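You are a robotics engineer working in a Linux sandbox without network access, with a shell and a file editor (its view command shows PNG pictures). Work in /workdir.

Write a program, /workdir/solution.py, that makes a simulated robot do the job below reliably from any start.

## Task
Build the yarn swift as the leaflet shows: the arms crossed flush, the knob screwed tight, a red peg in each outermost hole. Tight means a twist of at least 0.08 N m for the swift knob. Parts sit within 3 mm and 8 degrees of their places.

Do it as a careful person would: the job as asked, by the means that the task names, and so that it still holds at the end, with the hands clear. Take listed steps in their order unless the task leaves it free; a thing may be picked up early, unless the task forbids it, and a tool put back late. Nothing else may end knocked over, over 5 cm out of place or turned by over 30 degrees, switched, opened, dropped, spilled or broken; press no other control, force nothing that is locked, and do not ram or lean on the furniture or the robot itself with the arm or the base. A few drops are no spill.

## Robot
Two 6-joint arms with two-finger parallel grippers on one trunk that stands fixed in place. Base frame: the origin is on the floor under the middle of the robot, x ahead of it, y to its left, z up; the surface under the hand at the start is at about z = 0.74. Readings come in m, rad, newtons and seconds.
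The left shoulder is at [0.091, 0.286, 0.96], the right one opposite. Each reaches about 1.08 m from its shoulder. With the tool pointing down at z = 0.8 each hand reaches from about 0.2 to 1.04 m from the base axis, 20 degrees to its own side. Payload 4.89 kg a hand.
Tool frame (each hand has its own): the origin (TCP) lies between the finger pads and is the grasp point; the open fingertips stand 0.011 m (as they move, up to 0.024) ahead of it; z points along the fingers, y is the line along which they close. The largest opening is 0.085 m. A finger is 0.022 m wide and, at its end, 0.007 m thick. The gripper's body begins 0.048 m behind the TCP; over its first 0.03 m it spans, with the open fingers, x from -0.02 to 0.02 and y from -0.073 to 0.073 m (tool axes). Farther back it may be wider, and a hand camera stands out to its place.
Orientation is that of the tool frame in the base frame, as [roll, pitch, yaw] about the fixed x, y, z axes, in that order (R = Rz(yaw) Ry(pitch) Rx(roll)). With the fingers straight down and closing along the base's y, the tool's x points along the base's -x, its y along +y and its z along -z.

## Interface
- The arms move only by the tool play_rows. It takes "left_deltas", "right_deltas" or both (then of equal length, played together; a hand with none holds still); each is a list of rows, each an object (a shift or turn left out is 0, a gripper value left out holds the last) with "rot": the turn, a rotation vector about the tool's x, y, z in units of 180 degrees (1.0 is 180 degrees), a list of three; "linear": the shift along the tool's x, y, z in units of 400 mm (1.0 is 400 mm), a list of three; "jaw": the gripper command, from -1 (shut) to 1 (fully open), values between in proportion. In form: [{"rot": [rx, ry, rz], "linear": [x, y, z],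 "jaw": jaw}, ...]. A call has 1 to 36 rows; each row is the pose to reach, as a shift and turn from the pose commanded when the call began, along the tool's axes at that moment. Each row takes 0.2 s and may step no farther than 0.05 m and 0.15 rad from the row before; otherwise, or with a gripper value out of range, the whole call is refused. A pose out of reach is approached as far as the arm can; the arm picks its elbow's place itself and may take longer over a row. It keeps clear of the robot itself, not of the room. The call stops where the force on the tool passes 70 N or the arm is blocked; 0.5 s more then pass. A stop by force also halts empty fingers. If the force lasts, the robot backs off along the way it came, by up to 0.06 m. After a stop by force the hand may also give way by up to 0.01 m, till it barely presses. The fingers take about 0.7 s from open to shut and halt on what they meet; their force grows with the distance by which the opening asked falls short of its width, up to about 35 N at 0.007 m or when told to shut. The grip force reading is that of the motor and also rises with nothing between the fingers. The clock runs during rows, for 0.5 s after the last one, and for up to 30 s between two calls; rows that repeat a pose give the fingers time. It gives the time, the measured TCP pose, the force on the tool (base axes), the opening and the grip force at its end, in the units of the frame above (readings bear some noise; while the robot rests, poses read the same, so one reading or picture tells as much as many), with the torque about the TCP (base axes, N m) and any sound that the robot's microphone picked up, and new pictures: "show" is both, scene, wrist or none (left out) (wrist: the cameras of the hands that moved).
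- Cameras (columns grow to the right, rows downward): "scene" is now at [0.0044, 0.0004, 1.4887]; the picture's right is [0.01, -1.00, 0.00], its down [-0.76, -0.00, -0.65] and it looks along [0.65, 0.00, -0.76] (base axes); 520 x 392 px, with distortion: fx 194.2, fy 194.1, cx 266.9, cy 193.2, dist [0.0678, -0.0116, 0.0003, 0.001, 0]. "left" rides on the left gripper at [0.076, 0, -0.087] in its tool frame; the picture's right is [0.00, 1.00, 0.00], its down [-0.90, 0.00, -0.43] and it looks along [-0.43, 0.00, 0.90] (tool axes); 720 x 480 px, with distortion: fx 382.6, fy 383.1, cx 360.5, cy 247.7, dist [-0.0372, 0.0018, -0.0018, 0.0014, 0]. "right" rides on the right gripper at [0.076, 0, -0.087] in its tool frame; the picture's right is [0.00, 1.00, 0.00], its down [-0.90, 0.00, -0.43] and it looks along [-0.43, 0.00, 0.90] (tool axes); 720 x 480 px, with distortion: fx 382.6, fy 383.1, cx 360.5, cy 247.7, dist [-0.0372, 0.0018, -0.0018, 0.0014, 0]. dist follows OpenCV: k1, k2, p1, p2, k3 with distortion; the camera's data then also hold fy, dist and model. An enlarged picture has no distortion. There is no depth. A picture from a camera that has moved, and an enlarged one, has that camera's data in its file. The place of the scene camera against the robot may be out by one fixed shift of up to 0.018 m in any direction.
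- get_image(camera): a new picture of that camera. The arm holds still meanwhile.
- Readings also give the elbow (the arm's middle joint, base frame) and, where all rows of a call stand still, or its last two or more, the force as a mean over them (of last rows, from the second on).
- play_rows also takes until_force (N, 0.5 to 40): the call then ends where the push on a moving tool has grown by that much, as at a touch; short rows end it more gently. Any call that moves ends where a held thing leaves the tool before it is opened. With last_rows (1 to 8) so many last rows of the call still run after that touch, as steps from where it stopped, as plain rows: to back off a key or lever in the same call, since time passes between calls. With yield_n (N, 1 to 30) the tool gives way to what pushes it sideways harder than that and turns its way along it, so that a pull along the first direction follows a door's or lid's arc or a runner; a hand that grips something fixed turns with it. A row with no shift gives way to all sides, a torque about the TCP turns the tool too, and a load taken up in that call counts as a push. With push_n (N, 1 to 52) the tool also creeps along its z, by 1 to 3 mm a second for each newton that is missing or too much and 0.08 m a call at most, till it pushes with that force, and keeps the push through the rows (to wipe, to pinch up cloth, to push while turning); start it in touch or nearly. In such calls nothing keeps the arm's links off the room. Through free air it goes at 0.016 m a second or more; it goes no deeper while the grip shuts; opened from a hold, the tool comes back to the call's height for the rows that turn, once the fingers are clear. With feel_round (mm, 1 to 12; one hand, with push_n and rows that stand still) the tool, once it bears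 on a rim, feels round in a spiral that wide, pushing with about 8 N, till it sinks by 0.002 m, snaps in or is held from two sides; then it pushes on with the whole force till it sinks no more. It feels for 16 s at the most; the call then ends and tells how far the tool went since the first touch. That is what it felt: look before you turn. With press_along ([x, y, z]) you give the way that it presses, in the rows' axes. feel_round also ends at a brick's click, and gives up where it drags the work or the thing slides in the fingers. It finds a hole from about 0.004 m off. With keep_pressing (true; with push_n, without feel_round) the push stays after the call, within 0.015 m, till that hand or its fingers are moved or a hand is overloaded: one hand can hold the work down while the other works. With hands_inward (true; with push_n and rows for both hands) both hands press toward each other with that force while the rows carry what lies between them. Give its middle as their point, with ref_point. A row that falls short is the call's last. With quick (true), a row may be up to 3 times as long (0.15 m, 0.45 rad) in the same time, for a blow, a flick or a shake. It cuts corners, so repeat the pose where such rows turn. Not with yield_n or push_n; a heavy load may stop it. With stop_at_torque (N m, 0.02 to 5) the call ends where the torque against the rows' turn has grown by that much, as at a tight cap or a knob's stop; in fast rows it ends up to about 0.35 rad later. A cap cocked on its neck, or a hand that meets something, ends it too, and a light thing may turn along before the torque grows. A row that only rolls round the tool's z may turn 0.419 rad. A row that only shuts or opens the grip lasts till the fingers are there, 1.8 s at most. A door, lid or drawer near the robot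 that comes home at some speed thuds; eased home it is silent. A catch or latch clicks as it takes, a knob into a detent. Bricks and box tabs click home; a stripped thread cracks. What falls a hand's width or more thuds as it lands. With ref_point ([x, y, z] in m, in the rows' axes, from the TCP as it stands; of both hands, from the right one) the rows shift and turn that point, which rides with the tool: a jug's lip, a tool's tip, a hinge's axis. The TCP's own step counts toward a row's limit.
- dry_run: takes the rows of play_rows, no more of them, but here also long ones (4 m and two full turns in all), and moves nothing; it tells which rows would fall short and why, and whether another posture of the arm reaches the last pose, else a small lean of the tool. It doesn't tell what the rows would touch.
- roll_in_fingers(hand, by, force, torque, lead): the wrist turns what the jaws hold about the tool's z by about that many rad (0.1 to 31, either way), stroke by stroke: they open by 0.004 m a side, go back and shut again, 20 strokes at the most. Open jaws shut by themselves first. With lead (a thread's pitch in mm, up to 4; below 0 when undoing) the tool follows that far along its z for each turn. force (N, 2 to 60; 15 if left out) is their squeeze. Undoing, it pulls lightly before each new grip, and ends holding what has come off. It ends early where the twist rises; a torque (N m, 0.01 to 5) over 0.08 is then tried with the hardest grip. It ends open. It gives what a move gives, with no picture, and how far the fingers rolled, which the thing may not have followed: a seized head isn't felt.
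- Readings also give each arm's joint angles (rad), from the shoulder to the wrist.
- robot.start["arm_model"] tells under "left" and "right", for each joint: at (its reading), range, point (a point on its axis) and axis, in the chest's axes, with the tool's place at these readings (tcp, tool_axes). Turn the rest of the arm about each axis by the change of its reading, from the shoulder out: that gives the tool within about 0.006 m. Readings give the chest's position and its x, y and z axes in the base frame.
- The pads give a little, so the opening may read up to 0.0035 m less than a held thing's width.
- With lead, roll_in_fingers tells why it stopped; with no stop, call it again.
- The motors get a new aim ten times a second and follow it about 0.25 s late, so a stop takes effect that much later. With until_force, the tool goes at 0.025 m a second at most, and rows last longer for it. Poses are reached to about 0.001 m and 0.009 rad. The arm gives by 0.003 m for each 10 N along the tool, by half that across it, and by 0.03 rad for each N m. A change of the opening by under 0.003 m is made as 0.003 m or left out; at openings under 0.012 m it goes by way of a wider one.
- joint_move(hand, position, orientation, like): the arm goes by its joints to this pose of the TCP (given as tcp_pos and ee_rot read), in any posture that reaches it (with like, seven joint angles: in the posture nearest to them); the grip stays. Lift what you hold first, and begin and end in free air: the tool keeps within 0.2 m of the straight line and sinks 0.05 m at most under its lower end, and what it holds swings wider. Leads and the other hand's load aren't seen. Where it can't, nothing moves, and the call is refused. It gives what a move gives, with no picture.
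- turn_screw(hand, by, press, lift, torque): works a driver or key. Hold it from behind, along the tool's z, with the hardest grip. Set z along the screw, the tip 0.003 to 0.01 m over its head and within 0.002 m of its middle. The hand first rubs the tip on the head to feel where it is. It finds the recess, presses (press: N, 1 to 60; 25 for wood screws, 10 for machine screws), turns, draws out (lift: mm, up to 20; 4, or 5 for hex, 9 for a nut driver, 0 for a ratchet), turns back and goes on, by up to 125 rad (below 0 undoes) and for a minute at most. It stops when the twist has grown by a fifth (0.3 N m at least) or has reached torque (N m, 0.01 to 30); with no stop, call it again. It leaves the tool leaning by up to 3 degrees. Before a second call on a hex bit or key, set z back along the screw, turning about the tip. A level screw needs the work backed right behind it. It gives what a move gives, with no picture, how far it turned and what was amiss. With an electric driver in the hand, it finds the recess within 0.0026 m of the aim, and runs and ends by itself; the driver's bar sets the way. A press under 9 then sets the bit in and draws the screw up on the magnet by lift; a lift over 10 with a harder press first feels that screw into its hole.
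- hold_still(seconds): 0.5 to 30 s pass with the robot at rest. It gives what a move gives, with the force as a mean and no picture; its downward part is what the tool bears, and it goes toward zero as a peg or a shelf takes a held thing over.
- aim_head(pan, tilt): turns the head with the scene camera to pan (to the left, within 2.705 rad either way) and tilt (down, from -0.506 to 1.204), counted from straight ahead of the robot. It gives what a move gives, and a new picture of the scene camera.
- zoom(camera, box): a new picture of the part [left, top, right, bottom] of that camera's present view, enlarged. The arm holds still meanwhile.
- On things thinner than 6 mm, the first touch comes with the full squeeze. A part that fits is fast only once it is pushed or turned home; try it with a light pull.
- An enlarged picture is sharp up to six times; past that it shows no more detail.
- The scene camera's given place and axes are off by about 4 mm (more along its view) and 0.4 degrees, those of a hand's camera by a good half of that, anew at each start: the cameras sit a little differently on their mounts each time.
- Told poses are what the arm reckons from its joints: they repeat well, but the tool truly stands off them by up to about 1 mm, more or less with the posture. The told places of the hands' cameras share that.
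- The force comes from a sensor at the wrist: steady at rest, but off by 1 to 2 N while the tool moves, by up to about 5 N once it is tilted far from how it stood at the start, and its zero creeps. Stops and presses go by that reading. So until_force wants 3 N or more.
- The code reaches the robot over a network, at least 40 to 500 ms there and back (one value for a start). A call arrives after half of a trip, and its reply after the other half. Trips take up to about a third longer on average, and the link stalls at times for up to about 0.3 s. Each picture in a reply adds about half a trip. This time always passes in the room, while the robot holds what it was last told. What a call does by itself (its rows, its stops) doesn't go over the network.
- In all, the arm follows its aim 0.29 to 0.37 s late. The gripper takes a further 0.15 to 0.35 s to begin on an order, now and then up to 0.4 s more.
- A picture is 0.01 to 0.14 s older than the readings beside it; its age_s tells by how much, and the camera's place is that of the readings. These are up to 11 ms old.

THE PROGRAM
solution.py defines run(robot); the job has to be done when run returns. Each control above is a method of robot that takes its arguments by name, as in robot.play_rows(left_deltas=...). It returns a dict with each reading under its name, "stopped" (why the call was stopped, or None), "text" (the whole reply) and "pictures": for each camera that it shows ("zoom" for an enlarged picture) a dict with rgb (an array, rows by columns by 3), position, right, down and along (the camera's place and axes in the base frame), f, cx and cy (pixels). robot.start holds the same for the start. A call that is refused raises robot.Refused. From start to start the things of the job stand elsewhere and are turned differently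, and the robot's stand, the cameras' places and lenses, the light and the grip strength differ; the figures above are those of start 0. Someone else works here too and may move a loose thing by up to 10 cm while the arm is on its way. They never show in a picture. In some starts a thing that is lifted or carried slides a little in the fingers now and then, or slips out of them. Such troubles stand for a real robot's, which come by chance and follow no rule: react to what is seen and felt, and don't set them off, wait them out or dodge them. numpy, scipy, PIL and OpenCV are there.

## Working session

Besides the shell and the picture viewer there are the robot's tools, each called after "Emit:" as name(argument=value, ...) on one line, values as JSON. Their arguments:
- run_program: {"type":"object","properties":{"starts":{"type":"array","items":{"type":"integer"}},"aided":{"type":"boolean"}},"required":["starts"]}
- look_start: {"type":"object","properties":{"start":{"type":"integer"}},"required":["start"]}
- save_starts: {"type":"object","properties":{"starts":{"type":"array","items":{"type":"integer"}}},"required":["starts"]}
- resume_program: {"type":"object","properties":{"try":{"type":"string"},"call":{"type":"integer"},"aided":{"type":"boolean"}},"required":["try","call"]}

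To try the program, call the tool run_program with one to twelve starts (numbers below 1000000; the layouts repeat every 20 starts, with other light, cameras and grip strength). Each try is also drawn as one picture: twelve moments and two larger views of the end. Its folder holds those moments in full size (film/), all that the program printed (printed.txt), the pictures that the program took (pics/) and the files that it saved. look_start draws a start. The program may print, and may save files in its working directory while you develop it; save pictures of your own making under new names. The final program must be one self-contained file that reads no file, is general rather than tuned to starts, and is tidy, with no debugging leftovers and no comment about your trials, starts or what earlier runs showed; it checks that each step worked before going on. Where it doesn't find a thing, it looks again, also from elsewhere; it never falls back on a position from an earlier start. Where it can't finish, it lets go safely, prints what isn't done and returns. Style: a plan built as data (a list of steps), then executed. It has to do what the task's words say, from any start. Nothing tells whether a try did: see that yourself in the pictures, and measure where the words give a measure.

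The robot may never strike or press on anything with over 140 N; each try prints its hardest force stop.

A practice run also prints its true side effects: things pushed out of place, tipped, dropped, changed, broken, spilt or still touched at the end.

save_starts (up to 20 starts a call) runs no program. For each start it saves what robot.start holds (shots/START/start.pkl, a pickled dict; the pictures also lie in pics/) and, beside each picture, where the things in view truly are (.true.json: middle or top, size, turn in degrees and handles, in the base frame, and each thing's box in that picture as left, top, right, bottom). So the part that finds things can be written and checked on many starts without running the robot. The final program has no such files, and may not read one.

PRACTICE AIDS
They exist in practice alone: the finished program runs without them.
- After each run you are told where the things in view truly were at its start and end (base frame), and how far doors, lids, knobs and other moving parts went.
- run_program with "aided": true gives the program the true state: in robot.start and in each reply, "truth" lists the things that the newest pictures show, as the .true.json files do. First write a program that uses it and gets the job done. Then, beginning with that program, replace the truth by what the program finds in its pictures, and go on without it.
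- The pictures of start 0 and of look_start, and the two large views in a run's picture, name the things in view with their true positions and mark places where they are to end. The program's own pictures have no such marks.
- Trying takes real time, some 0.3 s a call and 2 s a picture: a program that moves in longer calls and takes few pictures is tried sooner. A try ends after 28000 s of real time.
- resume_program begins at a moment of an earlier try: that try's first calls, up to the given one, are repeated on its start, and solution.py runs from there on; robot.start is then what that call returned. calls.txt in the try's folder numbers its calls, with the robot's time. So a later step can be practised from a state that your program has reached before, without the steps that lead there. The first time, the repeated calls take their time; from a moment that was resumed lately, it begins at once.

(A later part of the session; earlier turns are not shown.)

```bash
cd /workdir; ls runs/005_start1/pics/*.png | tr '\n' ' '; cat > show.py <<'EOF'
import pickle, sys, numpy as np
from PIL import Image, ImageDraw
def sheet(pics, out, cols=3, sc=0.9, labels=None):
    w, h = int(720*sc), int(480*sc)
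    W = Image.new('RGB', (cols*w, ((len(pics)+cols-1)//cols)*h))
    for i, a in enumerate(pics):
        im = Image.fromarray(np.ascontiguousarray(a)).convert('RGB'); k = min(w/im.width, h/im.height)
        im = im.resize((int(im.width*k), int(im.height*k)), Image.LANCZOS)
        ImageDraw.Draw(im).text((3,3), str(labels[i] if labels else i), fill=(255,255,0))
        W.paste(im, ((i%cols)*w, (i//cols)*h))
    W.save(out)
EOF
python3 -c "
from show import *
L=pickle.load(open('runs/005_start1/log.pkl','rb'))
ix=[1,3,7,8,10,11,13,14,16]
sheet([L[i][2]['rgb'] for i in ix],'pics/a.png',labels=ix)
ix=list(range(17,25))
sheet([L[i][2]['rgb'] for i in ix],'pics/b.png',labels=ix)
"
```

```text
runs/005_start1/pics/000_left.png runs/005_start1/pics/000_right.png runs/005_start1/pics/000_scene.png runs/005_start1/pics/003_right.png runs/005_start1/pics/004_zoom.png runs/005_start1/pics/007_right.png runs/005_start1/pics/008_zoom.png runs/005_start1/pics/011_right.png runs/005_start1/pics/012_zoom.png runs/005_start1/pics/014_right.png runs/005_start1/pics/015_zoom.png runs/005_start1/pics/020_zoom.png runs/005_start1/pics/023_zoom.png runs/005_start1/pics/025_zoom.png runs/005_start1/pics/030_zoom.png runs/005_start1/pics/033_zoom.png runs/005_start1/pics/035_zoom.png runs/005_start1/pics/040_zoom.png runs/005_start1/pics/043_zoom.png runs/005_start1/pics/045_zoom.png runs/005_start1/pics/049_right.png runs/005_start1/pics/050_zoom.png runs/005_start1/pics/052_zoom.png runs/005_start1/pics/055_left.png runs/005_start1/pics/056_zoom.png runs/005_start1/pics/057_zoom.png runs/005_start1/pics/059_left.png runs/005_start1/pics/060_zoom.png 
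```

View /workdir/pics/a.png

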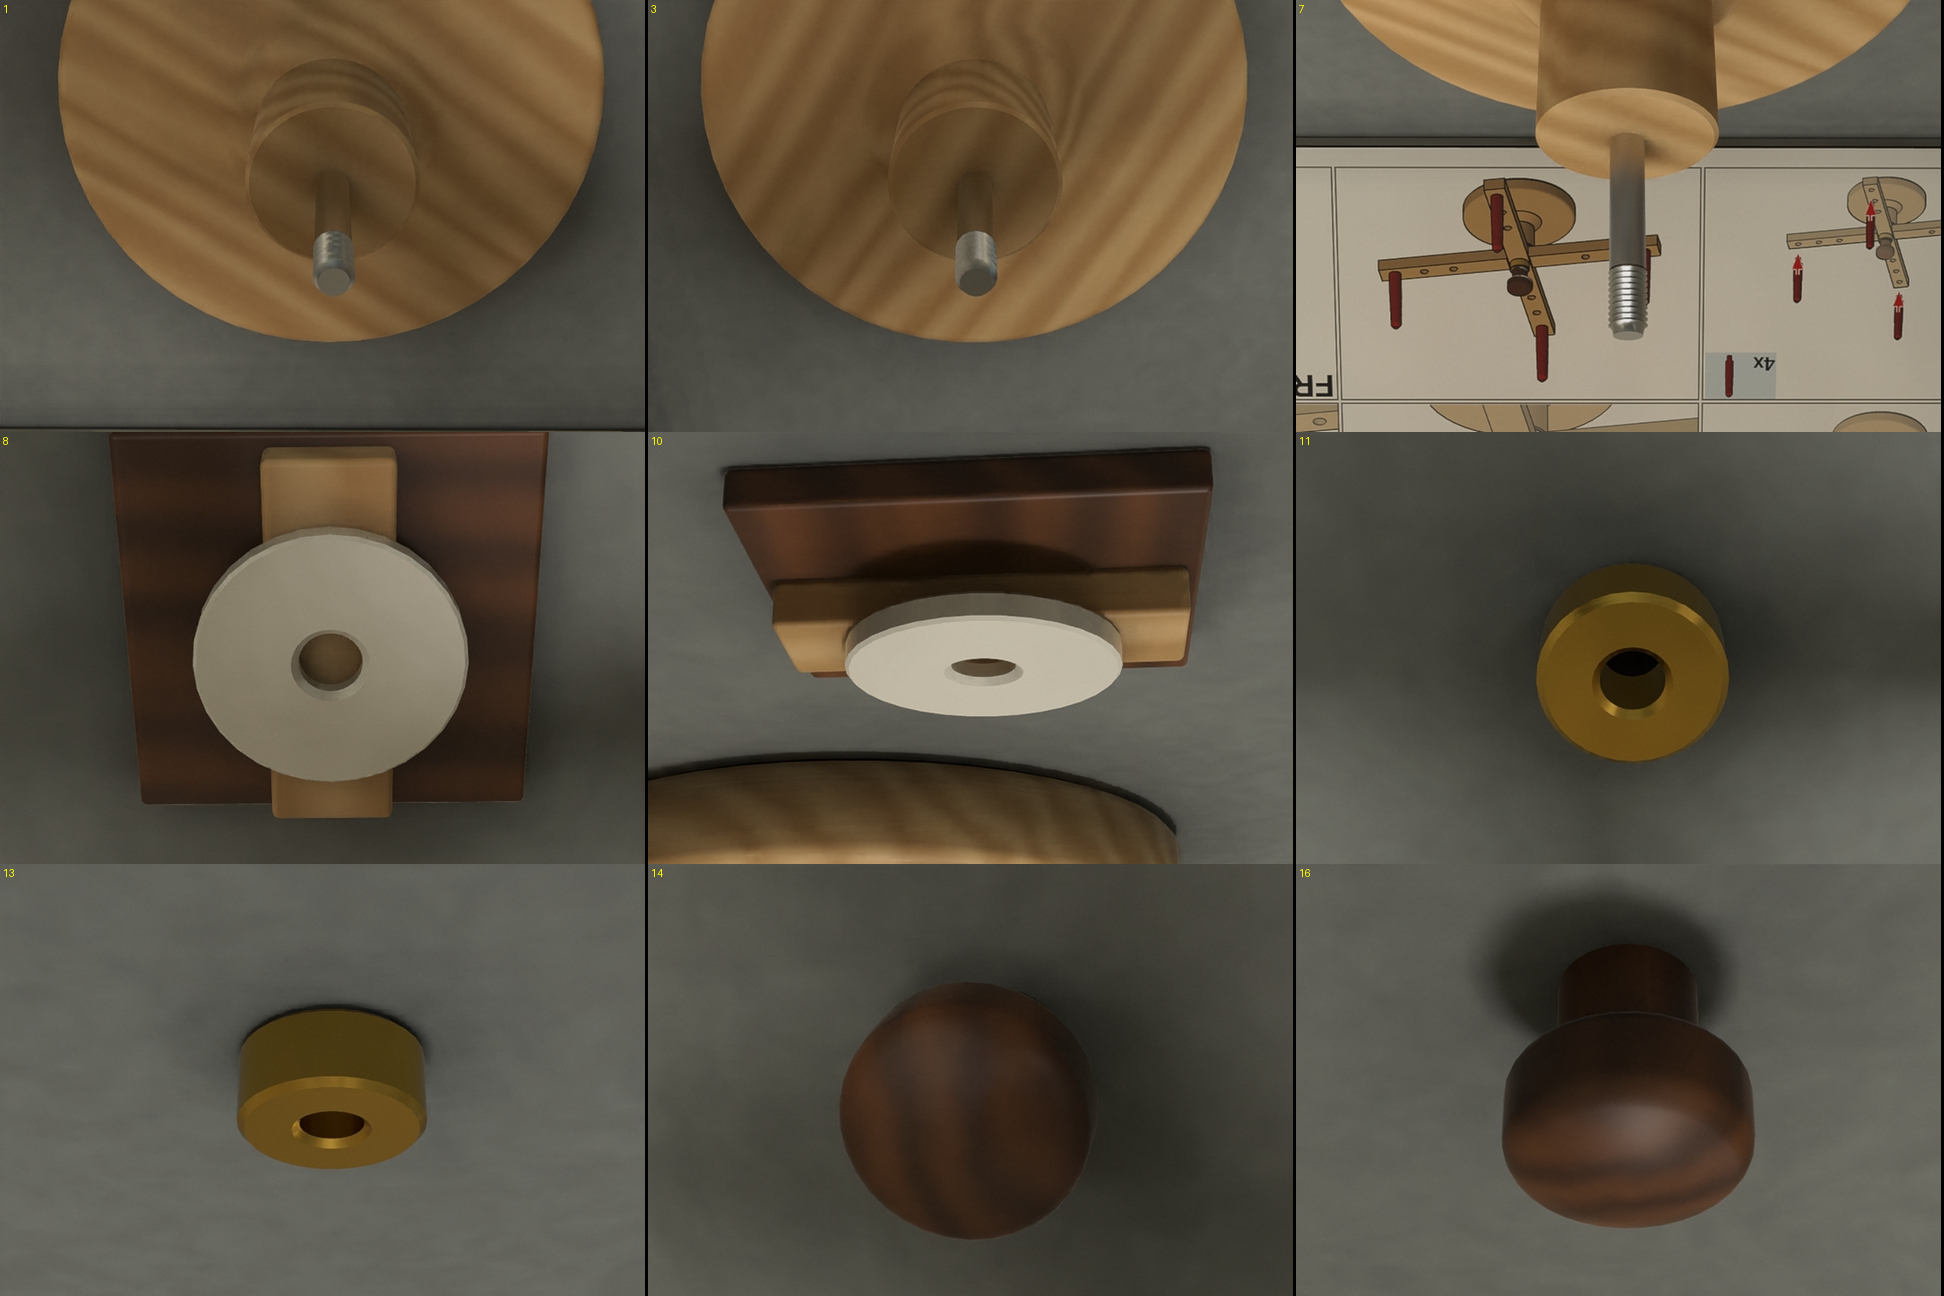

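View /workdir/pics/b.png

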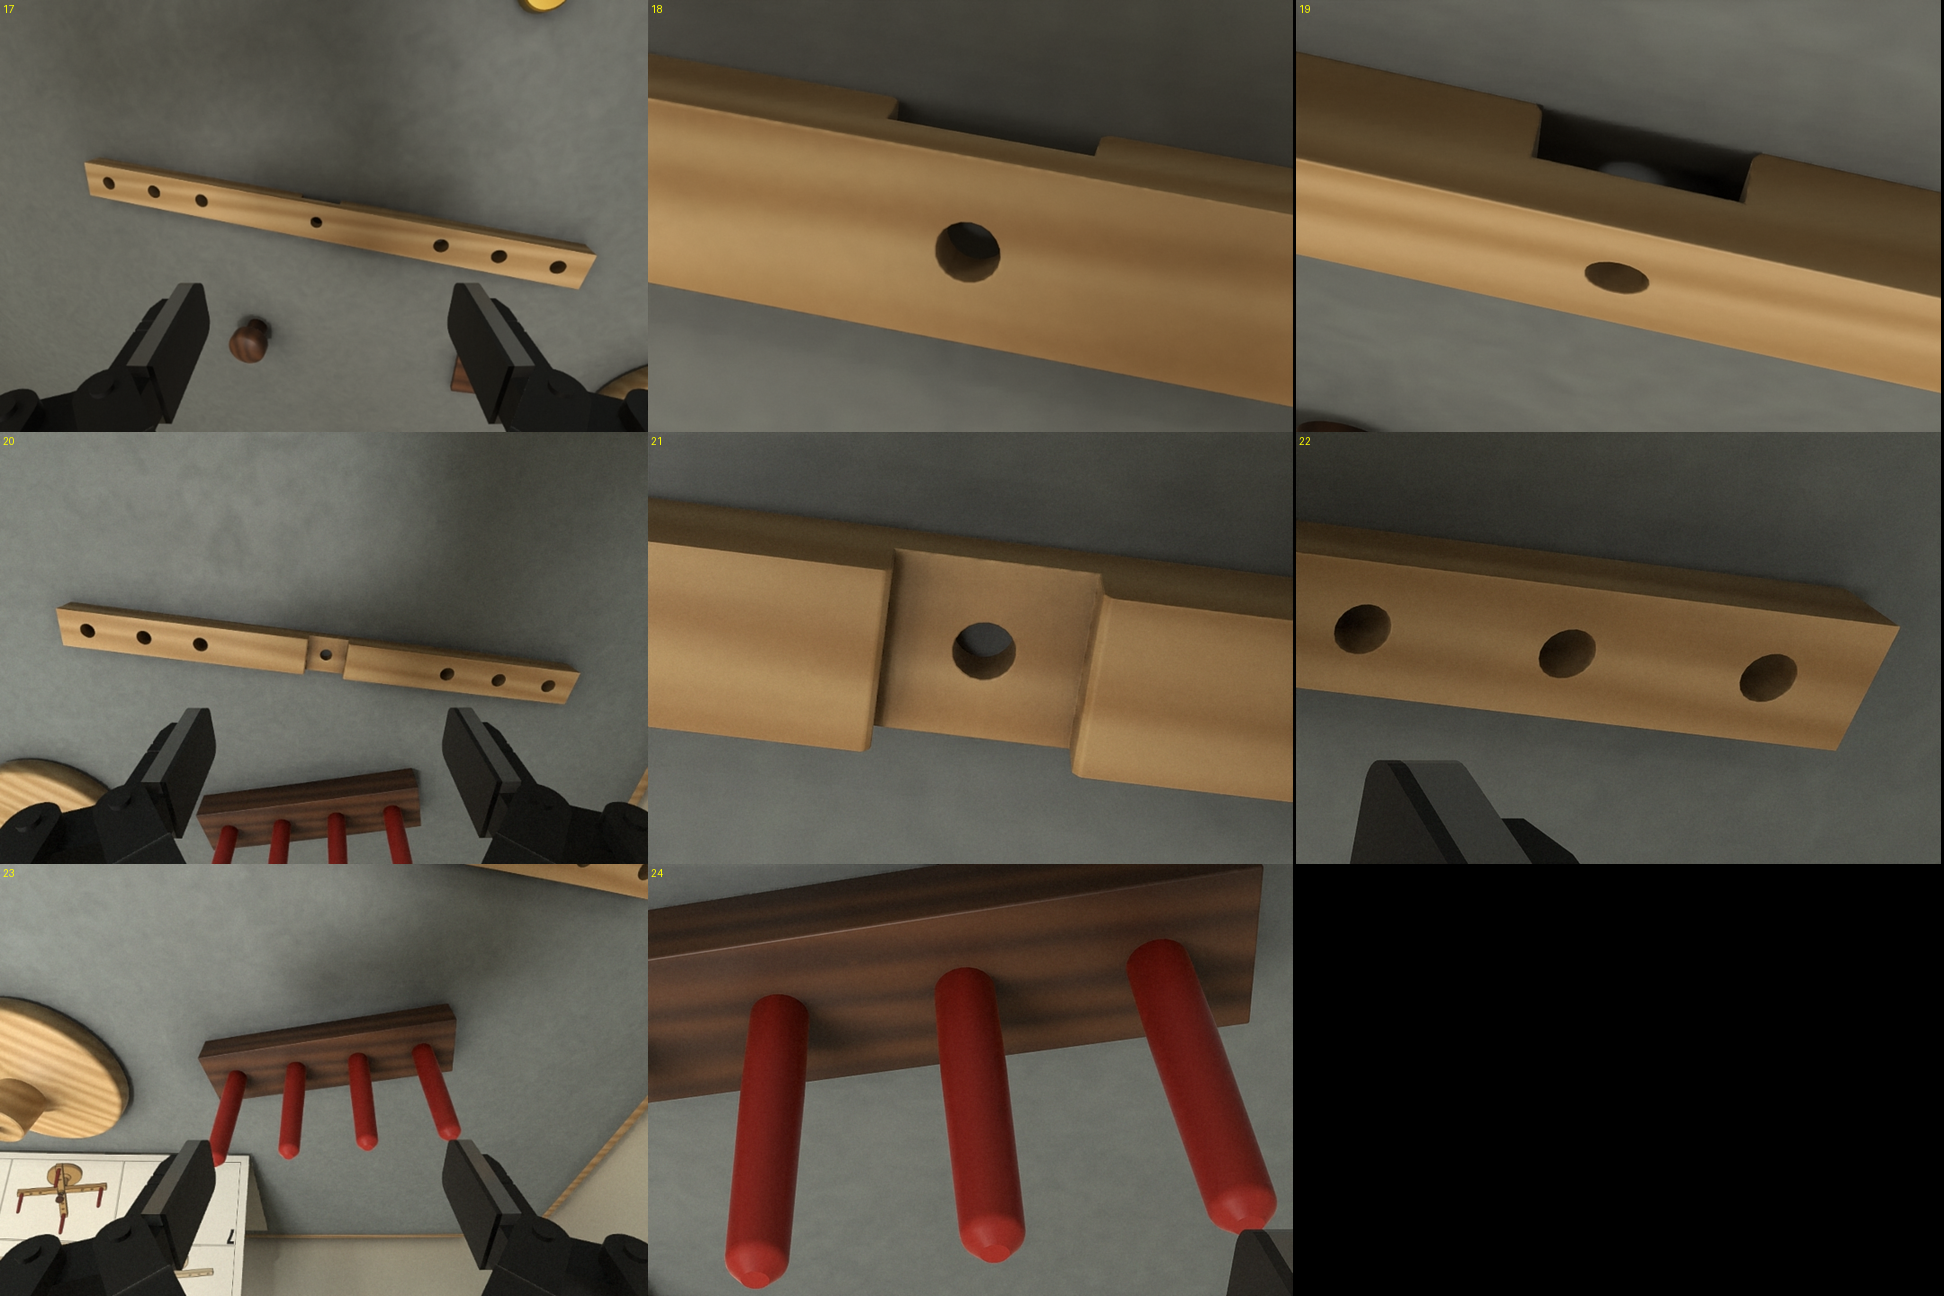

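```bash
cd /workdir; cat > geo0.py <<'EOF'
import pickle, numpy as np
L=pickle.load(open('runs/005_start1/log.pkl','rb'))
def ray(pic,u,v):
    x=(u-pic['cx'])/pic['f']; y=(v-pic['cy'])/pic.get('fy',pic['f'])
    if 'dist' in pic:
        import cv2
        x,y=cv2.undistortPoints(np.array([[[x,y]]],float),np.eye(3),np.array(pic['dist'],float))[0,0]
    return np.array(pic['right'])*x+np.array(pic['down'])*y+np.array(pic['along'])
def at(i,su,sv,z):
    pic=L[i][2]; u=(su%648)/0.9; v=(sv%432)/0.9
    d=ray(pic,u,v); c=np.array(pic['position']); return c+d*(z-c[2])/d[2]
def onaxis(i,su,sv,xy):
    pic=L[i][2]; u=(su%648)/0.9; v=(sv%432)/0.9
    d=ray(pic,u,v); c=np.array(pic['position']); t=(np.array(xy)-c[:2])@d[:2]/(d[:2]@d[:2]); p=c+d*t
    return p[2], np.linalg.norm(p[:2]-xy)
def D(i,a,b,z): return np.linalg.norm(at(i,*a,z)-at(i,*b,z))*1000
print('notch hole',D(21,(952,651),(1016,651),0.748),'notch',D(21,(895,549),(1101,574),0.748))
print('top centre hole',D(18,(936,251),(1000,253),0.756))
print('peg hole',D(22,(1539,656),(1596,651),0.756), 'pitch',D(22,(1567,653),(1768,678),0.756),D(22,(1567,653),(1362,629),0.756))
print('holes',[D(17,(316,222),p,0.756) for p in ((108,183),(153,191),(201,200),(441,245),(499,256),(558,267))])
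print('washer',D(8,(193,660),(468,660),0.757),D(8,(291,664),(369,664),0.757),D(8,(299,660),(362,660),0.756),'bar',D(8,(262,470),(396,470),0.753))
print('collar',D(11,(1537,680),(1729,680),0.751),D(11,(1600,680),(1665,680),0.751))
print('tip',at(1,334,281,0.854),at(3,976,281,0.854),onaxis(7,1628,334,(0.645,0.051)),'thread',onaxis(7,1628,272,(0.645,0.051)),'hub top',onaxis(7,1627,139,(0.645,0.051)),onaxis(7,1536,133,(0.645,0.051)))
print('spindle',onaxis(7,1610,200,(0.645,0.051)),onaxis(7,1645,200,(0.645,0.051)),D(1,(319,281),(349,281),0.854))
print('foot',[ (z,D(1,(59,78),(604,78),z)) for z in (0.755,0.76,0.765)])
for p in ((1503,1135),(1754,1135),(1506,1085),(1750,1085),(1558,995),(1698,995)): print('knob',onaxis(16,*p,(0.596,-0.323)))
print({k:v for k,v in L[1][2].items() if k!='rgb'},L[1][3]); print({k:v for k,v in L[0][2].items() if k!='rgb'})
EOF
python3 geo0.py
```

```text
notch hole 8.89118118335717 notch 28.216265884321757
top centre hole 8.880561068754433
peg hole 10.372715278342735 pitch 39.08018233823536 39.040228720797415
holes [np.float64(171.8032394412401), np.float64(131.5270157173762), np.float64(90.75693865629248), np.float64(90.76214931984617), np.float64(131.1487967609493), np.float64(171.4757726633777)]
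washer 38.14231054235905 10.835702458431621 8.795771622043484 bar 17.74262163244985
collar 26.234990507228353 8.881651874965959
tip [0.64731788 0.05245124 0.854     ] [0.64462384 0.05302637 0.854     ] (np.float64(0.8554183329543933), np.float64(0.001148604544687894)) thread (np.float64(0.8421911335835015), np.float64(0.0011978798988389536)) hub top (np.float64(0.8110799563656603), np.float64(0.0010955292443558177)) (np.float64(0.8106419250952805), np.float64(0.01872209979764418))
spindle (np.float64(0.8258507604475543), np.float64(0.0025546202112868804)) (np.float64(0.825905778603357), np.float64(0.004858788112072447)) 5.633105426362228
foot [(0.755, np.float64(151.22160780109618)), (0.76, np.float64(148.26228083825674)), (0.765, np.float64(145.30295387541722))]
knob (np.float64(0.7681158489332128), np.float64(0.015871900621392723))
knob (np.float64(0.7684573874161802), np.float64(0.017847514496121087))
knob (np.float64(0.7596757101710061), np.float64(0.015820245135196132))
knob (np.float64(0.7600282415475353), np.float64(0.01771667063499048))
knob (np.float64(0.7425552484735551), np.float64(0.00906115106919509))
knob (np.float64(0.74281016998189), np.float64(0.011085917312844674))
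{'position': array([0.5594, 0.051 , 1.0105]), 'right': array([1.4e-03, 1.0e+00, 2.0e-04]), 'down': array([ 0.9027, -0.0014,  0.4303]), 'along': array([ 4.303e-01, -4.000e-04, -9.027e-01]), 'f': 1059.8, 'cx': 362.0, 'cy': 241.1, 'age_s': 0.049} (array([0.6348, 0.051 , 0.9235]), array([[-9.99999824e-01,  5.92653506e-04,  2.41415291e-07],
       [ 5.92653555e-04,  9.99999741e-01,  4.07346327e-04],
       [ 0.00000000e+00,  4.07346399e-04, -9.99999917e-01]]))
{'position': array([0.5594, 0.051 , 1.0105]), 'right': array([1.4e-03, 1.0e+00, 1.0e-04]), 'down': array([ 0.9027, -0.0013,  0.4302]), 'along': array([ 4.302e-01, -5.000e-04, -9.027e-01]), 'f': 382.6, 'cx': 360.5, 'cy': 247.7, 'fy': 383.1, 'dist': array([-0.0372,  0.0018, -0.0018,  0.0014,  0.    ]), 'model': 'radial', 'age_s': 0.033}
```

```bash
cd /workdir; cat > lib1.py <<'EOF'
import numpy as np, pickle
from scipy.spatial.transform import Rotation as Rot
np.set_printoptions(precision=4, suppress=True)
def down(yaw, pitch=0.0):
    return Rot.from_euler('z', yaw).as_matrix() @ Rot.from_euler('y', pitch).as_matrix() @ np.diag([-1.0, 1.0, -1.0])
def jawof(w): return float(np.clip(2 * w / 0.085 - 1, -1, 1))
class Bot:
    def __init__(s, robot):
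        s.r = robot; s.last = robot.start; s.log = []
        s.cmd = {h: s.pose(h) for h in ('left', 'right')}
    def pose(s, h):
        return np.array(s.last[h + '_tcp_pos']), Rot.from_euler('xyz', s.last[h + '_ee_rot']).as_matrix()
    def rep(s, h, tag=''):
        L = s.last
        extra = [l for l in L['text'].split('\n') if not l.startswith(('left', 'right', 'chest', 'head', 't:'))]
        print(tag, L['t'], L[h + '_tcp_pos'], L[h + '_ee_rot'], 'F', L[h + '_force'], 'T', L[h + '_wrist_torque'], 'w', L[h + '_width'], L[h + '_grip_force'], L['stopped'], extra)
    def move(s, h, p=None, R=None, step=0.04, w=None, hold=0, **kw):
        p0, R0 = s.cmd[h]
        R = R0 if R is None else R; p = p0 if p is None else np.array(p, float)
        d = R0.T @ (p - p0); rv = Rot.from_matrix(R0.T @ R).as_rotvec()
        n = max(1, int(np.ceil(max(np.linalg.norm(d) / step, np.linalg.norm(rv) / 0.13))))
        rows = [dict(linear=(d * k / n / 0.4).tolist(), rot=(rv * k / n / np.pi).tolist()) for k in range(1, n + 1)]
        if w is not None:
            for r in rows: r['jaw'] = jawof(w)
        rows += [rows[-1]] * hold
        s.last = s.r.play_rows(**{h + '_deltas': rows}, **kw)
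        s.cmd[h] = (p, R)
        pm, Rm = s.pose(h)
        if s.last['stopped'] or np.linalg.norm(pm - p) > 0.003 or Rot.from_matrix(Rm @ R.T).magnitude() > 0.02 or 'push_n' in kw:
            s.cmd[h] = (pm, Rm); s.rep(h, 'resync')
        return s.last
    def z(s, h, z, **kw):
        return s.move(h, s.cmd[h][0] * [1, 1, 0] + [0, 0, z], **kw)
    def shot(s, h, tag, pt=None, half=0.03):
        if pt is None:
            r = s.r.get_image(camera=h); pic = r['pictures'][h]
        else:
            p, R = s.pose(h)
            c = p + R @ [0.076, 0, -0.087]
            A = R @ np.array([[0, 1, 0], [-0.9027, 0, -0.4304], [-0.4304, 0, 0.9027]]).T
            q = A.T @ (pt - c); u = 360.5 + 382.6 * q[0] / q[2]; v = 247.7 + 382.6 * q[1] / q[2]
            hv = min(240, max(40, 382.6 * half / q[2])); hu = 1.5 * hv
            u = np.clip(u, hu, 720 - hu); v = np.clip(v, hv, 480 - hv)
            r = s.r.zoom(camera=h, box=[int(u - hu), int(v - hv), int(u + hu), int(v + hv)]); pic = r['pictures']['zoom']
        s.log.append((tag, h, pic, s.pose(h))); pickle.dump(s.log, open('log.pkl', 'wb'))
        return pic
EOF
cat lib1.py > solution.py; cat >> solution.py <<'EOF'
def run(robot):
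    b = Bot(robot)
    F = np.array([0.645, 0.051, 0.0])
    b.move('left', [0.45, 0.5, 1.0], down(0))
    h = 'right'
    def thread(h, zb, off, R, zend):
        # zb: bottom of the part below the TCP
        b.move(h, F + [0, 0, 0.854 + zb + 0.045] - R @ off, R); b.shot(h, 'above')
        b.z(h, 0.854 + zb + 0.004); b.rep(h, 'over')
        b.z(h, zend + zb - 0.002, step=0.003, until_force=3); b.rep(h, 'down'); b.shot(h, 'down')
        if b.pose(h)[0][2] - zb > 0.845:
            b.move(h, hold=10, push_n=5, feel_round=4); b.rep(h, 'feel'); b.shot(h, 'felt')
    b.move(h, [0.608, -0.11, 0.85], down(0.017), w=0.06); b.shot(h, 'pre')
    b.z(h, 0.773); b.rep(h); b.shot(h, 'pre2')
    b.move(h, w=0); b.rep(h, 'shut')
    b.z(h, 0.93); b.rep(h, 'lift'); b.shot(h, 'held', b.pose(h)[0] - [0, 0, 0.016])
    thread(h, 0.020, np.zeros(3), down(0), 0.81)
    b.move(h, w=0.055); b.z(h, 0.95); b.shot(h, 'done')
    b.move(h, [0.5, -0.3, 0.95])
    h = 'left'
    R = down(np.radians(-98))
    P = np.array([0.462, 0.326, 0]) - R @ [0.03, 0, 0]
    b.move(h, P + [0, 0, 0.85], R, w=0.055); b.shot(h, 'pre')
    b.z(h, 0.767); b.move(h, w=0); b.rep(h, 'shut'); b.shot(h, 'held0')
    b.z(h, 0.93); b.rep(h, 'lift'); b.shot(h, 'held')
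    b.move(h, [0.55, 0.15, 0.93], down(np.radians(-45)))
    thread(h, 0.027, np.array([0.03, 0, 0]), down(np.radians(-45)), 0.814)
    b.move(h, w=0.05); b.z(h, 0.95); b.shot(h, 'done')
    b.move(h, [0.45, 0.4, 0.95])
    h = 'right'
    R = down(np.radians(83))
    P = np.array([0.473, -0.261, 0]) - R @ [0.035, 0, 0]
    b.move(h, P + [0, 0, 0.85], R, w=0.055); b.shot(h, 'pre')
    b.z(h, 0.767); b.move(h, w=0); b.rep(h, 'shut'); b.shot(h, 'held0')
    b.z(h, 0.93); b.rep(h, 'lift'); b.shot(h, 'held')
    b.move(h, [0.55, -0.05, 0.93], down(np.radians(45)))
    thread(h, 0.027, np.array([0.035, 0, 0]), down(np.radians(45)), 0.814)
    b.move(h, w=0.05); b.z(h, 0.95); b.shot(h, 'done')
EOF
```

```text
(no output)
```

Emit:
run_program(starts=[1], aided=true)

```text
start 1: the program ran to its end; ended at 84 s after 52 calls; force stops 0; side effects: none; picture: runs/006_start1/film.png
truly, at the start (base frame, m): swift foot middle [0.645, 0.051, 0.797], turned -121.0 degrees; white glide washer middle [0.608, -0.11, 0.755], turned -89.0 degrees; swift arm middle [0.462, 0.326, 0.748], turned -98.0 degrees; swift arm middle [0.473, -0.261, 0.748], turned -97.0 degrees; red swift peg middle [0.608, 0.384, 0.799], turned -80.0 degrees; red swift peg middle [0.617, 0.335, 0.799], turned -80.0 degrees; red swift peg middle [0.626, 0.286, 0.799], turned -80.0 degrees; red swift peg middle [0.635, 0.236, 0.799], turned -80.0 degrees; brass collar middle [0.328, -0.138, 0.746], turned -145.0 degrees; swift knob middle [0.596, -0.323, 0.757], turned 72.0 degrees; washer rest middle [0.608, -0.11, 0.746], turned -89.0 degrees; peg block middle [0.621, 0.31, 0.752], turned -80.0 degrees; swift leaflet middle [0.863, 0.012, 0.873], turned -90.0 degrees
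truly, at the end (base frame, m): swift foot middle [0.645, 0.047, 0.797], turned -120.0 degrees; white glide washer middle [0.645, 0.048, 0.812], turned -90.0 degrees; swift arm middle [0.645, 0.047, 0.822], turned -46.0 degrees; swift arm middle [0.645, 0.047, 0.822], turned -136.0 degrees; red swift peg middle [0.608, 0.384, 0.799], turned -80.0 degrees; red swift peg middle [0.617, 0.335, 0.799], turned -80.0 degrees; red swift peg middle [0.626, 0.286, 0.799], turned -80.0 degrees; red swift peg middle [0.635, 0.236, 0.799], turned -80.0 degrees; brass collar middle [0.328, -0.138, 0.746], turned -145.0 degrees; swift knob middle [0.596, -0.323, 0.757], turned 72.0 degrees; swift leaflet middle [0.863, 0.012, 0.873], turned -90.0 degrees; peg block middle [0.621, 0.31, 0.752], turned -80.0 degrees; washer rest middle [0.608, -0.11, 0.746], turned -89.0 degrees
ync 38.7 [0.6661, 0.0295, 0.8409] [-3.14, -0.003, 2.353] F [0.3, 0.4, 0.2] T [-0.05, 0.0, -0.01] w 0.028 39.6 stopped in row 16 (left hand): the force on the tool changed by as much as was asked; the commanded pose now lies on the row's line, as far along as the tool got ["stopped in row 16 (left hand): the force on the tool changed by as much as was asked; the commanded pose now lies on the row's line, as far along as the tool got"]
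down 38.7 [0.6661, 0.0295, 0.8409] [-3.14, -0.003, 2.353] F [0.3, 0.4, 0.2] T [-0.05, 0.0, -0.01] w 0.028 39.6 stopped in row 16 (left hand): the force on the tool changed by as much as was asked; the commanded pose now lies on the row's line, as far along as the tool got ["stopped in row 16 (left hand): the force on the tool changed by as much as was asked; the commanded pose now lies on the row's line, as far along as the tool got"]
shut 50.9 [0.4778, -0.2262, 0.7677] [3.134, 0.0, -1.691] F [-0.1, 0.3, 0.1] T [-0.08, 0.02, -0.04] w 0.028 39.5 None []
lift 52.8 [0.4785, -0.2272, 0.9303] [3.134, 0.002, -1.691] F [0.1, 0.2, -1.3] T [0.02, 0.03, 0.0] w 0.028 39.7 None []
over 58.0 [0.6712, 0.0754, 0.8847] [3.138, -0.003, -2.356] F [0.1, 0.4, -0.9] T [-0.01, 0.0, 0.01] w 0.028 39.2 None []
resync 59.9 [0.671, 0.0755, 0.8721] [3.138, -0.003, -2.356] F [0.1, 0.2, -1.3] T [0.0, 0.01, 0.0] w 0.028 40.0 stopped in row 7 (right hand): the force on the tool changed by as much as was asked; the commanded pose now lies on the row's line, as far along as the tool got ["stopped in row 7 (right hand): the force on the tool changed by as much as was asked; the commanded pose now lies on the row's line, as far along as the tool got"]
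down 59.9 [0.671, 0.0755, 0.8721] [3.138, -0.003, -2.356] F [0.1, 0.2, -1.3] T [0.0, 0.01, 0.0] w 0.028 40.0 stopped in row 7 (right hand): the force on the tool changed by as much as was asked; the commanded pose now lies on the row's line, as far along as the tool got ["stopped in row 7 (right hand): the force on the tool changed by as much as was asked; the commanded pose now lies on the row's line, as far along as the tool got"]
resync 80.4 [0.6716, 0.0712, 0.8403] [3.138, -0.016, -2.382] F [-2.0, 2.7, 2.7] T [-0.03, 0.07, -0.11] w 0.028 39.6 None ['the right tool went since the first touch: [0.0011, -0.0049, -0.0005]']
feel 80.4 [0.6716, 0.0712, 0.8403] [3.138, -0.016, -2.382] F [-2.0, 2.7, 2.7] T [-0.03, 0.07, -0.11] w 0.028 39.6 None ['the right tool went since the first touch: [0.0011, -0.0049, -0.0005]']
```

```bash
cd /workdir; sed -i "s/l.startswith(('left', 'right', 'chest', 'head', 't:'))/l.startswith(('left', 'right', 'chest', 'head', 't:', 'stopped'))/; s/L\['stopped'\], extra/(L['stopped'] or '')[:90], extra/" lib1.py; head -9 runs/006_start1/printed.txt | cut -c1-200; tail -3 runs/006_start1/calls.txt; python3 -c "
from show import *
L=pickle.load(open('runs/006_start1/log.pkl','rb'))
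ix=[1,2,3,4,6,8,9,10,13,15,16,17]
sheet([L[i][2]['rgb'] for i in ix],'pics/a.png',cols=4,sc=0.66,labels=[f'{i} {L[i][0]}' for i in ix])
"
```

```text
 4.3 [0.6077, -0.1102, 0.7732] [-3.14, 0.0, -3.126] F [0.4, -0.2, 0.3] T [0.02, 0.06, 0.0] w 0.0599 0.0 None []
shut 5.8 [0.6078, -0.1103, 0.7734] [-3.14, 0.002, -3.126] F [-0.1, 0.3, 0.1] T [-0.05, -0.01, 0.01] w 0.0381 39.9 None []
lift 7.4 [0.6076, -0.1106, 0.9298] [-3.14, 0.0, -3.126] F [-0.1, 0.2, -0.2] T [-0.05, 0.0, -0.01] w 0.0381 40.6 None []
over 10.6 [0.6445, 0.051, 0.8781] [-3.14, 0.005, 3.14] F [0.1, 0.1, 0.1] T [-0.03, 0.01, 0.01] w 0.0381 39.6 None []
resync 14.8 [0.6446, 0.0512, 0.8317] [-3.14, 0.005, 3.14] F [0.5, 0.2, 0.7] T [-0.02, 0.06, 0.01] w 0.0381 39.8 stopped in row 17 (right hand): the force on the tool changed by as much as was asked; t
down 14.8 [0.6446, 0.0512, 0.8317] [-3.14, 0.005, 3.14] F [0.5, 0.2, 0.7] T [-0.02, 0.06, 0.01] w 0.0381 39.8 stopped in row 17 (right hand): the force on the tool changed by as much as was asked; the
shut 27.1 [0.4579, 0.2959, 0.7672] [-3.138, -0.002, 1.433] F [-0.2, 0.6, 0.3] T [-0.04, 0.01, 0.01] w 0.028 39.9 None []
lift 29.0 [0.4574, 0.2957, 0.9296] [-3.138, 0.0, 1.433] F [-0.6, 1.0, -1.4] T [-0.17, -0.08, -0.02] w 0.028 39.5 None []
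over 34.6 [0.6665, 0.0298, 0.8846] [-3.14, -0.003, 2.353] F [-0.6, 0.7, -1.3] T [-0.13, -0.11, -0.01] w 0.028 39.4 None []
50 82.8 s play_rows
51 84.1 s play_rows
52 84.2 s get_image
```

View /workdir/pics/a.png

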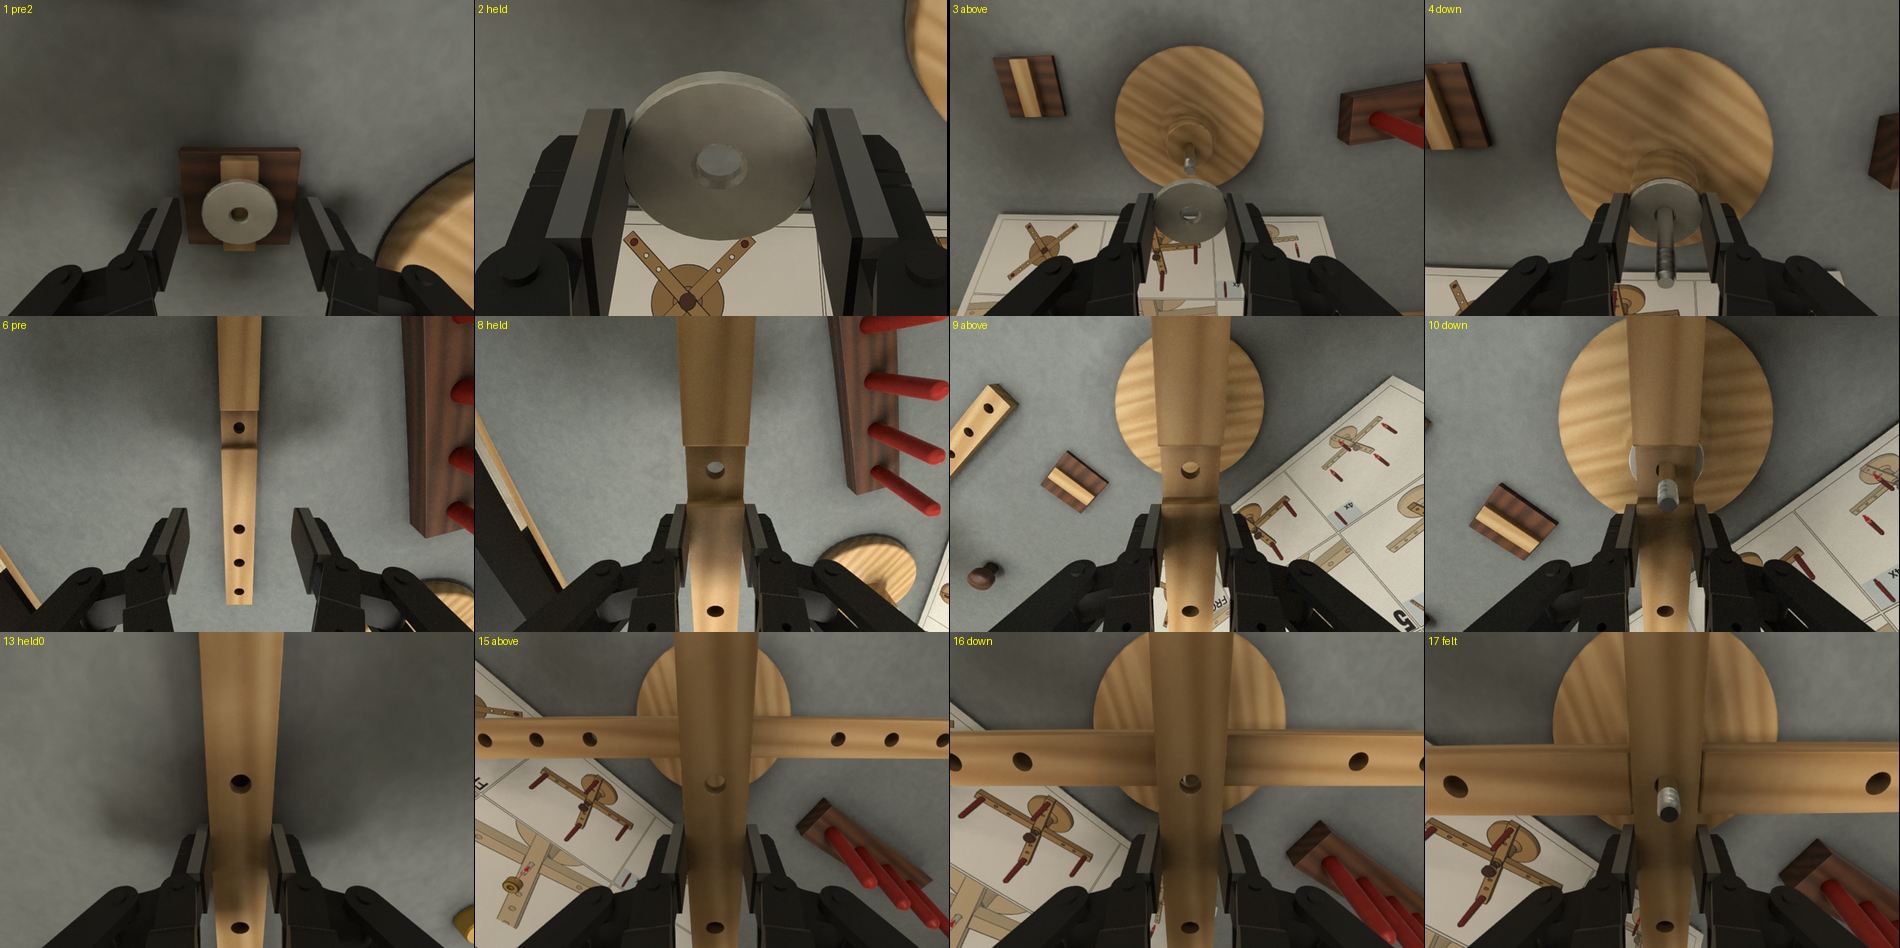

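```bash
cd /workdir; cat lib1.py > solution.py; cat >> solution.py <<'EOF'
def run(robot):
    b = Bot(robot)
    F = np.array([0.645, 0.0472, 0.0])
    h = 'right'
    b.move(h, [0.4, -0.138, 0.95], down(0))
    b.move(h, [0.328, -0.138, 0.85], down(0), w=0.05); b.shot(h, 'pre')
    b.z(h, 0.766); b.move(h, w=0); b.rep(h, 'shut')
    b.z(h, 0.93); b.shot(h, 'held', b.pose(h)[0] - [0, 0, 0.016])
    b.move(h, F + [0, 0, 0.92]); b.shot(h, 'above')
    b.z(h, 0.884); b.z(h, 0.852, step=0.003, until_force=3); b.rep(h, 'down'); b.shot(h, 'down')
    b.move(h, w=0.05); b.z(h, 0.95); b.shot(h, 'done', F + [0, 0, 0.84])
    b.move(h, [0.596, -0.323, 0.93], w=0.06)
    b.z(h, 0.85); b.shot(h, 'pre')
    b.z(h, 0.777); b.move(h, w=0); b.rep(h, 'shut')
    b.z(h, 0.93); b.shot(h, 'held', b.pose(h)[0] - [0, 0, 0.016])
    b.move(h, F + [0, 0, 0.93]); b.shot(h, 'above')
    b.z(h, 0.896); b.z(h, 0.878, step=0.002, until_force=3); b.rep(h, 'down'); b.shot(h, 'down')
    for i in range(3):
        b.last = robot.roll_in_fingers(hand=h, by=12, force=20, torque=0.12, lead=1.25); b.cmd[h] = b.pose(h); b.rep(h, 'roll'); b.shot(h, 'rolled')
EOF
```

```text
(no output)
```

Emit:
resume_program(try="runs/006_start1", call=52, aided=true)

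```text
start 1: the program ran to its end; ended at 270 s after 33 calls; force stops 0; side effects: none; picture: runs/007_start1/film.png
truly, at the start (base frame, m): swift foot middle [0.645, 0.051, 0.797], turned -121.0 degrees; white glide washer middle [0.608, -0.11, 0.755], turned -89.0 degrees; swift arm middle [0.462, 0.326, 0.748], turned -98.0 degrees; swift arm middle [0.473, -0.261, 0.748], turned -97.0 degrees; red swift peg middle [0.608, 0.384, 0.799], turned -80.0 degrees; red swift peg middle [0.617, 0.335, 0.799], turned -80.0 degrees; red swift peg middle [0.626, 0.286, 0.799], turned -80.0 degrees; red swift peg middle [0.635, 0.236, 0.799], turned -80.0 degrees; brass collar middle [0.328, -0.138, 0.746], turned -145.0 degrees; swift knob middle [0.596, -0.323, 0.757], turned 72.0 degrees; washer rest middle [0.608, -0.11, 0.746], turned -89.0 degrees; peg block middle [0.621, 0.31, 0.752], turned -80.0 degrees; swift leaflet middle [0.863, 0.012, 0.873], turned -90.0 degrees
truly, at the end (base frame, m): swift foot middle [0.646, 0.049, 0.797], turned -121.0 degrees; swift arm middle [0.646, 0.048, 0.822], turned -47.0 degrees; swift arm middle [0.646, 0.048, 0.822], turned -138.0 degrees; red swift peg middle [0.608, 0.384, 0.799], turned -80.0 degrees; red swift peg middle [0.617, 0.335, 0.799], turned -80.0 degrees; red swift peg middle [0.626, 0.286, 0.799], turned -80.0 degrees; red swift peg middle [0.635, 0.236, 0.799], turned -80.0 degrees; brass collar middle [0.646, 0.049, 0.836], turned -146.0 degrees; swift knob middle [0.646, 0.049, 0.861], turned 169.0 degrees; washer rest middle [0.608, -0.11, 0.746], turned -89.0 degrees; swift leaflet middle [0.863, 0.012, 0.873], turned -90.0 degrees; peg block middle [0.621, 0.31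, 0.752], turned -80.0 degrees
shut 91.4 [0.328, -0.1384, 0.7658] [3.14, -0.004, -3.136] F [0.4, 0.2, 0.4] T [-0.02, 0.09, 0.01] w 0.0255 40.0  []
resync 100.2 [0.6451, 0.0476, 0.8552] [3.14, -0.004, -3.136] F [0.6, 0.5, 1.0] T [-0.04, 0.08, 0.02] w 0.0255 40.4 stopped in row 11 (right hand): the force on the tool changed by as much as was asked; the []
down 100.2 [0.6451, 0.0476, 0.8552] [3.14, -0.004, -3.136] F [0.6, 0.5, 1.0] T [-0.04, 0.08, 0.02] w 0.0255 40.4 stopped in row 11 (right hand): the force on the tool changed by as much as was asked; the []
shut 110.3 [0.5947, -0.323, 0.7769] [3.14, -0.003, -3.136] F [0.4, 0.3, 0.1] T [-0.04, 0.06, 0.02] w 0.0336 39.8  []
resync 117.8 [0.6438, 0.0472, 0.887] [3.14, -0.002, -3.136] F [-0.7, 0.5, -0.5] T [-0.05, 0.08, 0.02] w 0.0336 40.2 stopped in row 7 (right hand): the force on the tool changed by as much as was asked; the  []
down 117.8 [0.6438, 0.0472, 0.887] [3.14, -0.002, -3.136] F [-0.7, 0.5, -0.5] T [-0.05, 0.08, 0.02] w 0.0336 40.2 stopped in row 7 (right hand): the force on the tool changed by as much as was asked; the  []
roll 172.1 [0.6468, 0.0481, 0.886] [3.133, -0.005, -2.579] F [0.1, 0.4, 0.0] T [-0.05, 0.03, 0.01] w 0.0493 0.1  ['fingers rolled: 12.008', 'strokes: 6']
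roll 216.7 [0.6464, 0.0485, 0.8834] [-3.14, -0.014, 1.133] F [0.1, -0.1, 0.3] T [0.01, 0.02, 0.01] w 0.0501 0.1  ['fingers rolled: 12.008', 'strokes: 5']
roll 270.3 [0.6455, 0.0481, 0.8815] [3.124, -0.012, 1.7] F [-0.2, 0.4, 0.0] T [-0.06, 0.0, 0.0] w 0.0493 0.1  ['fingers rolled: 12.008', 'strokes: 5']
```

```bash
cd /workdir; cat lib1.py > solution.py; cat >> solution.py <<'EOF'
def run(robot):
    b = Bot(robot)
    h = 'right'
    for i in range(2):
        b.last = robot.roll_in_fingers(hand=h, by=14, force=20, torque=0.12, lead=1.25); b.cmd[h] = b.pose(h); b.rep(h, 'roll'); b.shot(h, 'rolled')
        print(b.last['text'], [k for k in b.last if not k.startswith(('left', 'right'))])
        if b.last['stopped']: break
EOF
tail -2 runs/007_start1/calls.txt
```

```text
84 270.3 s roll_in_fingers
85 270.4 s get_image
```

Emit:
resume_program(try="runs/007_start1", call=85, aided=true)

```text
start 1: the program ran to its end; ended at 296 s after 2 calls; force stops 0; side effects: none; picture: runs/008_start1/film.png
truly, at the start (base frame, m): swift foot middle [0.645, 0.051, 0.797], turned -121.0 degrees; white glide washer middle [0.608, -0.11, 0.755], turned -89.0 degrees; swift arm middle [0.462, 0.326, 0.748], turned -98.0 degrees; swift arm middle [0.473, -0.261, 0.748], turned -97.0 degrees; red swift peg middle [0.608, 0.384, 0.799], turned -80.0 degrees; red swift peg middle [0.617, 0.335, 0.799], turned -80.0 degrees; red swift peg middle [0.626, 0.286, 0.799], turned -80.0 degrees; red swift peg middle [0.635, 0.236, 0.799], turned -80.0 degrees; brass collar middle [0.328, -0.138, 0.746], turned -145.0 degrees; swift knob middle [0.596, -0.323, 0.757], turned 72.0 degrees; washer rest middle [0.608, -0.11, 0.746], turned -89.0 degrees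; peg block middle [0.621, 0.31, 0.752], turned -80.0 degrees; swift leaflet middle [0.863, 0.012, 0.873], turned -90.0 degrees
truly, at the end (base frame, m): swift foot middle [0.646, 0.048, 0.797], turned -133.0 degrees; swift arm middle [0.646, 0.048, 0.822], turned -54.0 degrees; swift arm middle [0.646, 0.048, 0.822], turned -143.0 degrees; red swift peg middle [0.608, 0.384, 0.799], turned -80.0 degrees; red swift peg middle [0.617, 0.335, 0.799], turned -80.0 degrees; red swift peg middle [0.626, 0.286, 0.799], turned -80.0 degrees; red swift peg middle [0.635, 0.236, 0.799], turned -80.0 degrees; brass collar middle [0.646, 0.049, 0.836], turned -152.0 degrees; swift knob middle [0.646, 0.048, 0.86], turned 68.0 degrees; washer rest middle [0.608, -0.11, 0.746], turned -89.0 degrees; swift leaflet middle [0.863, 0.012, 0.873], turned -90.0 degrees; peg block middle [0.621, 0.31, 0.752], turned -80.0 degrees
roll 295.7 [0.6468, 0.0487, 0.8814] [-3.135, 0.023, -2.176] F [-0.3, 0.5, 0.0] T [-0.06, -0.06, 0.0] w 0.0501 0.1 the twist at the wrist rose to the torque asked for ['fingers rolled: 1.518', 'strokes: 3']
t: 295.7
left_tcp_pos: [0.4489, 0.3993, 0.9491]
left_ee_rot: [-3.14, -0.004, 2.353]
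left_force: [-0.6, 1.4, -0.2]
left_mean force: [-0.53, 1.35, -0.04]
left_wrist_torque: [-0.2, -0.1, 0.0]
left_width: 0.0504
left_grip_force: 0.0
left_joint angles: [-0.297, -0.185, 0.0, 2.251, 2.061, 1.573, -1.086]
left_elbow: [-0.0129, 0.3899, 1.3779]
right_tcp_pos: [0.6468, 0.0487, 0.8814]
right_ee_rot: [-3.135, 0.023, -2.176]
right_force: [-0.3, 0.5, 0.0]
right_mean force: [-0.39, 0.45, -0.09]
right_wrist_torque: [-0.06, -0.06, 0.0]
right_width: 0.0501
right_grip_force: 0.1
right_joint angles: [0.494, 0.707, 0.0, 1.292, 2.021, 1.567, -0.473]
right_elbow: [0.3, -0.2831, 1.283]
chest position: [0.0001, -0.0002, 0.96]
chest axes: [[1.0, 0.0, 0.0], [0.0, 1.0, 0.0], [0.0, 0.0, 1.0]]
head pan, tilt: [0.049, 0.941]
fingers rolled: 1.518
strokes: 3
stopped: the twist at the wrist rose to the torque asked for ['stopped', 'text', 't', 'chest position', 'chest axes', 'head pan, tilt', 'fingers rolled', 'strokes', 'truth', 'pictures']
```

```bash
cd /workdir; cat lib1.py > solution.py; cat >> solution.py <<'EOF'
def run(robot):
    b = Bot(robot)
    h = 'right'
    F = np.array([0.646, 0.0485, 0])
    b.z(h, 0.97); b.move(h, [0.6, -0.12, 0.95], down(0.8))
    R = down(0.3, -0.9); cam = F + [0, 0, 0.845] - 0.2 * (R @ [-0.4304, 0, 0.9027])
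    b.move(h, cam - R @ [0.076, 0, -0.087], R, w=0.085); b.shot(h, 'knob', F + [0, 0, 0.845])
    b.move(h, [0.5, -0.3, 1.0], down(0))
    h = 'left'
    R = down(np.radians(-80))
    b.move(h, [0.608, 0.384, 0.95], down(np.radians(10)), w=0.04); b.shot(h, 'pre')
    b.z(h, 0.82); b.move(h, w=0); b.rep(h, 'shut')
    for z in (0.823, 0.826, 0.83, 0.85): b.z(h, z); b.rep(h, 'pull')
    b.z(h, 0.96); b.shot(h, 'held'); b.shot(h, 'heldz', b.pose(h)[0] - [0, 0, 0.06], 0.02)
    a = np.radians(126); H = F + 0.17 * np.array([np.cos(a), np.sin(a), 0])
    b.move(h, H + [0, 0, 0.96], down(a + np.pi)); b.z(h, 0.83 + 0.071 + 0.025); b.shot(h, 'above'); b.shot(h, 'abovez', H + [0, 0, 0.84], 0.025)
    p = b.pose(h)[0]; print(p)
    robot.zoom(camera='scene', box=[200, 120, 300, 200])
EOF
```

```text
(no output)
```

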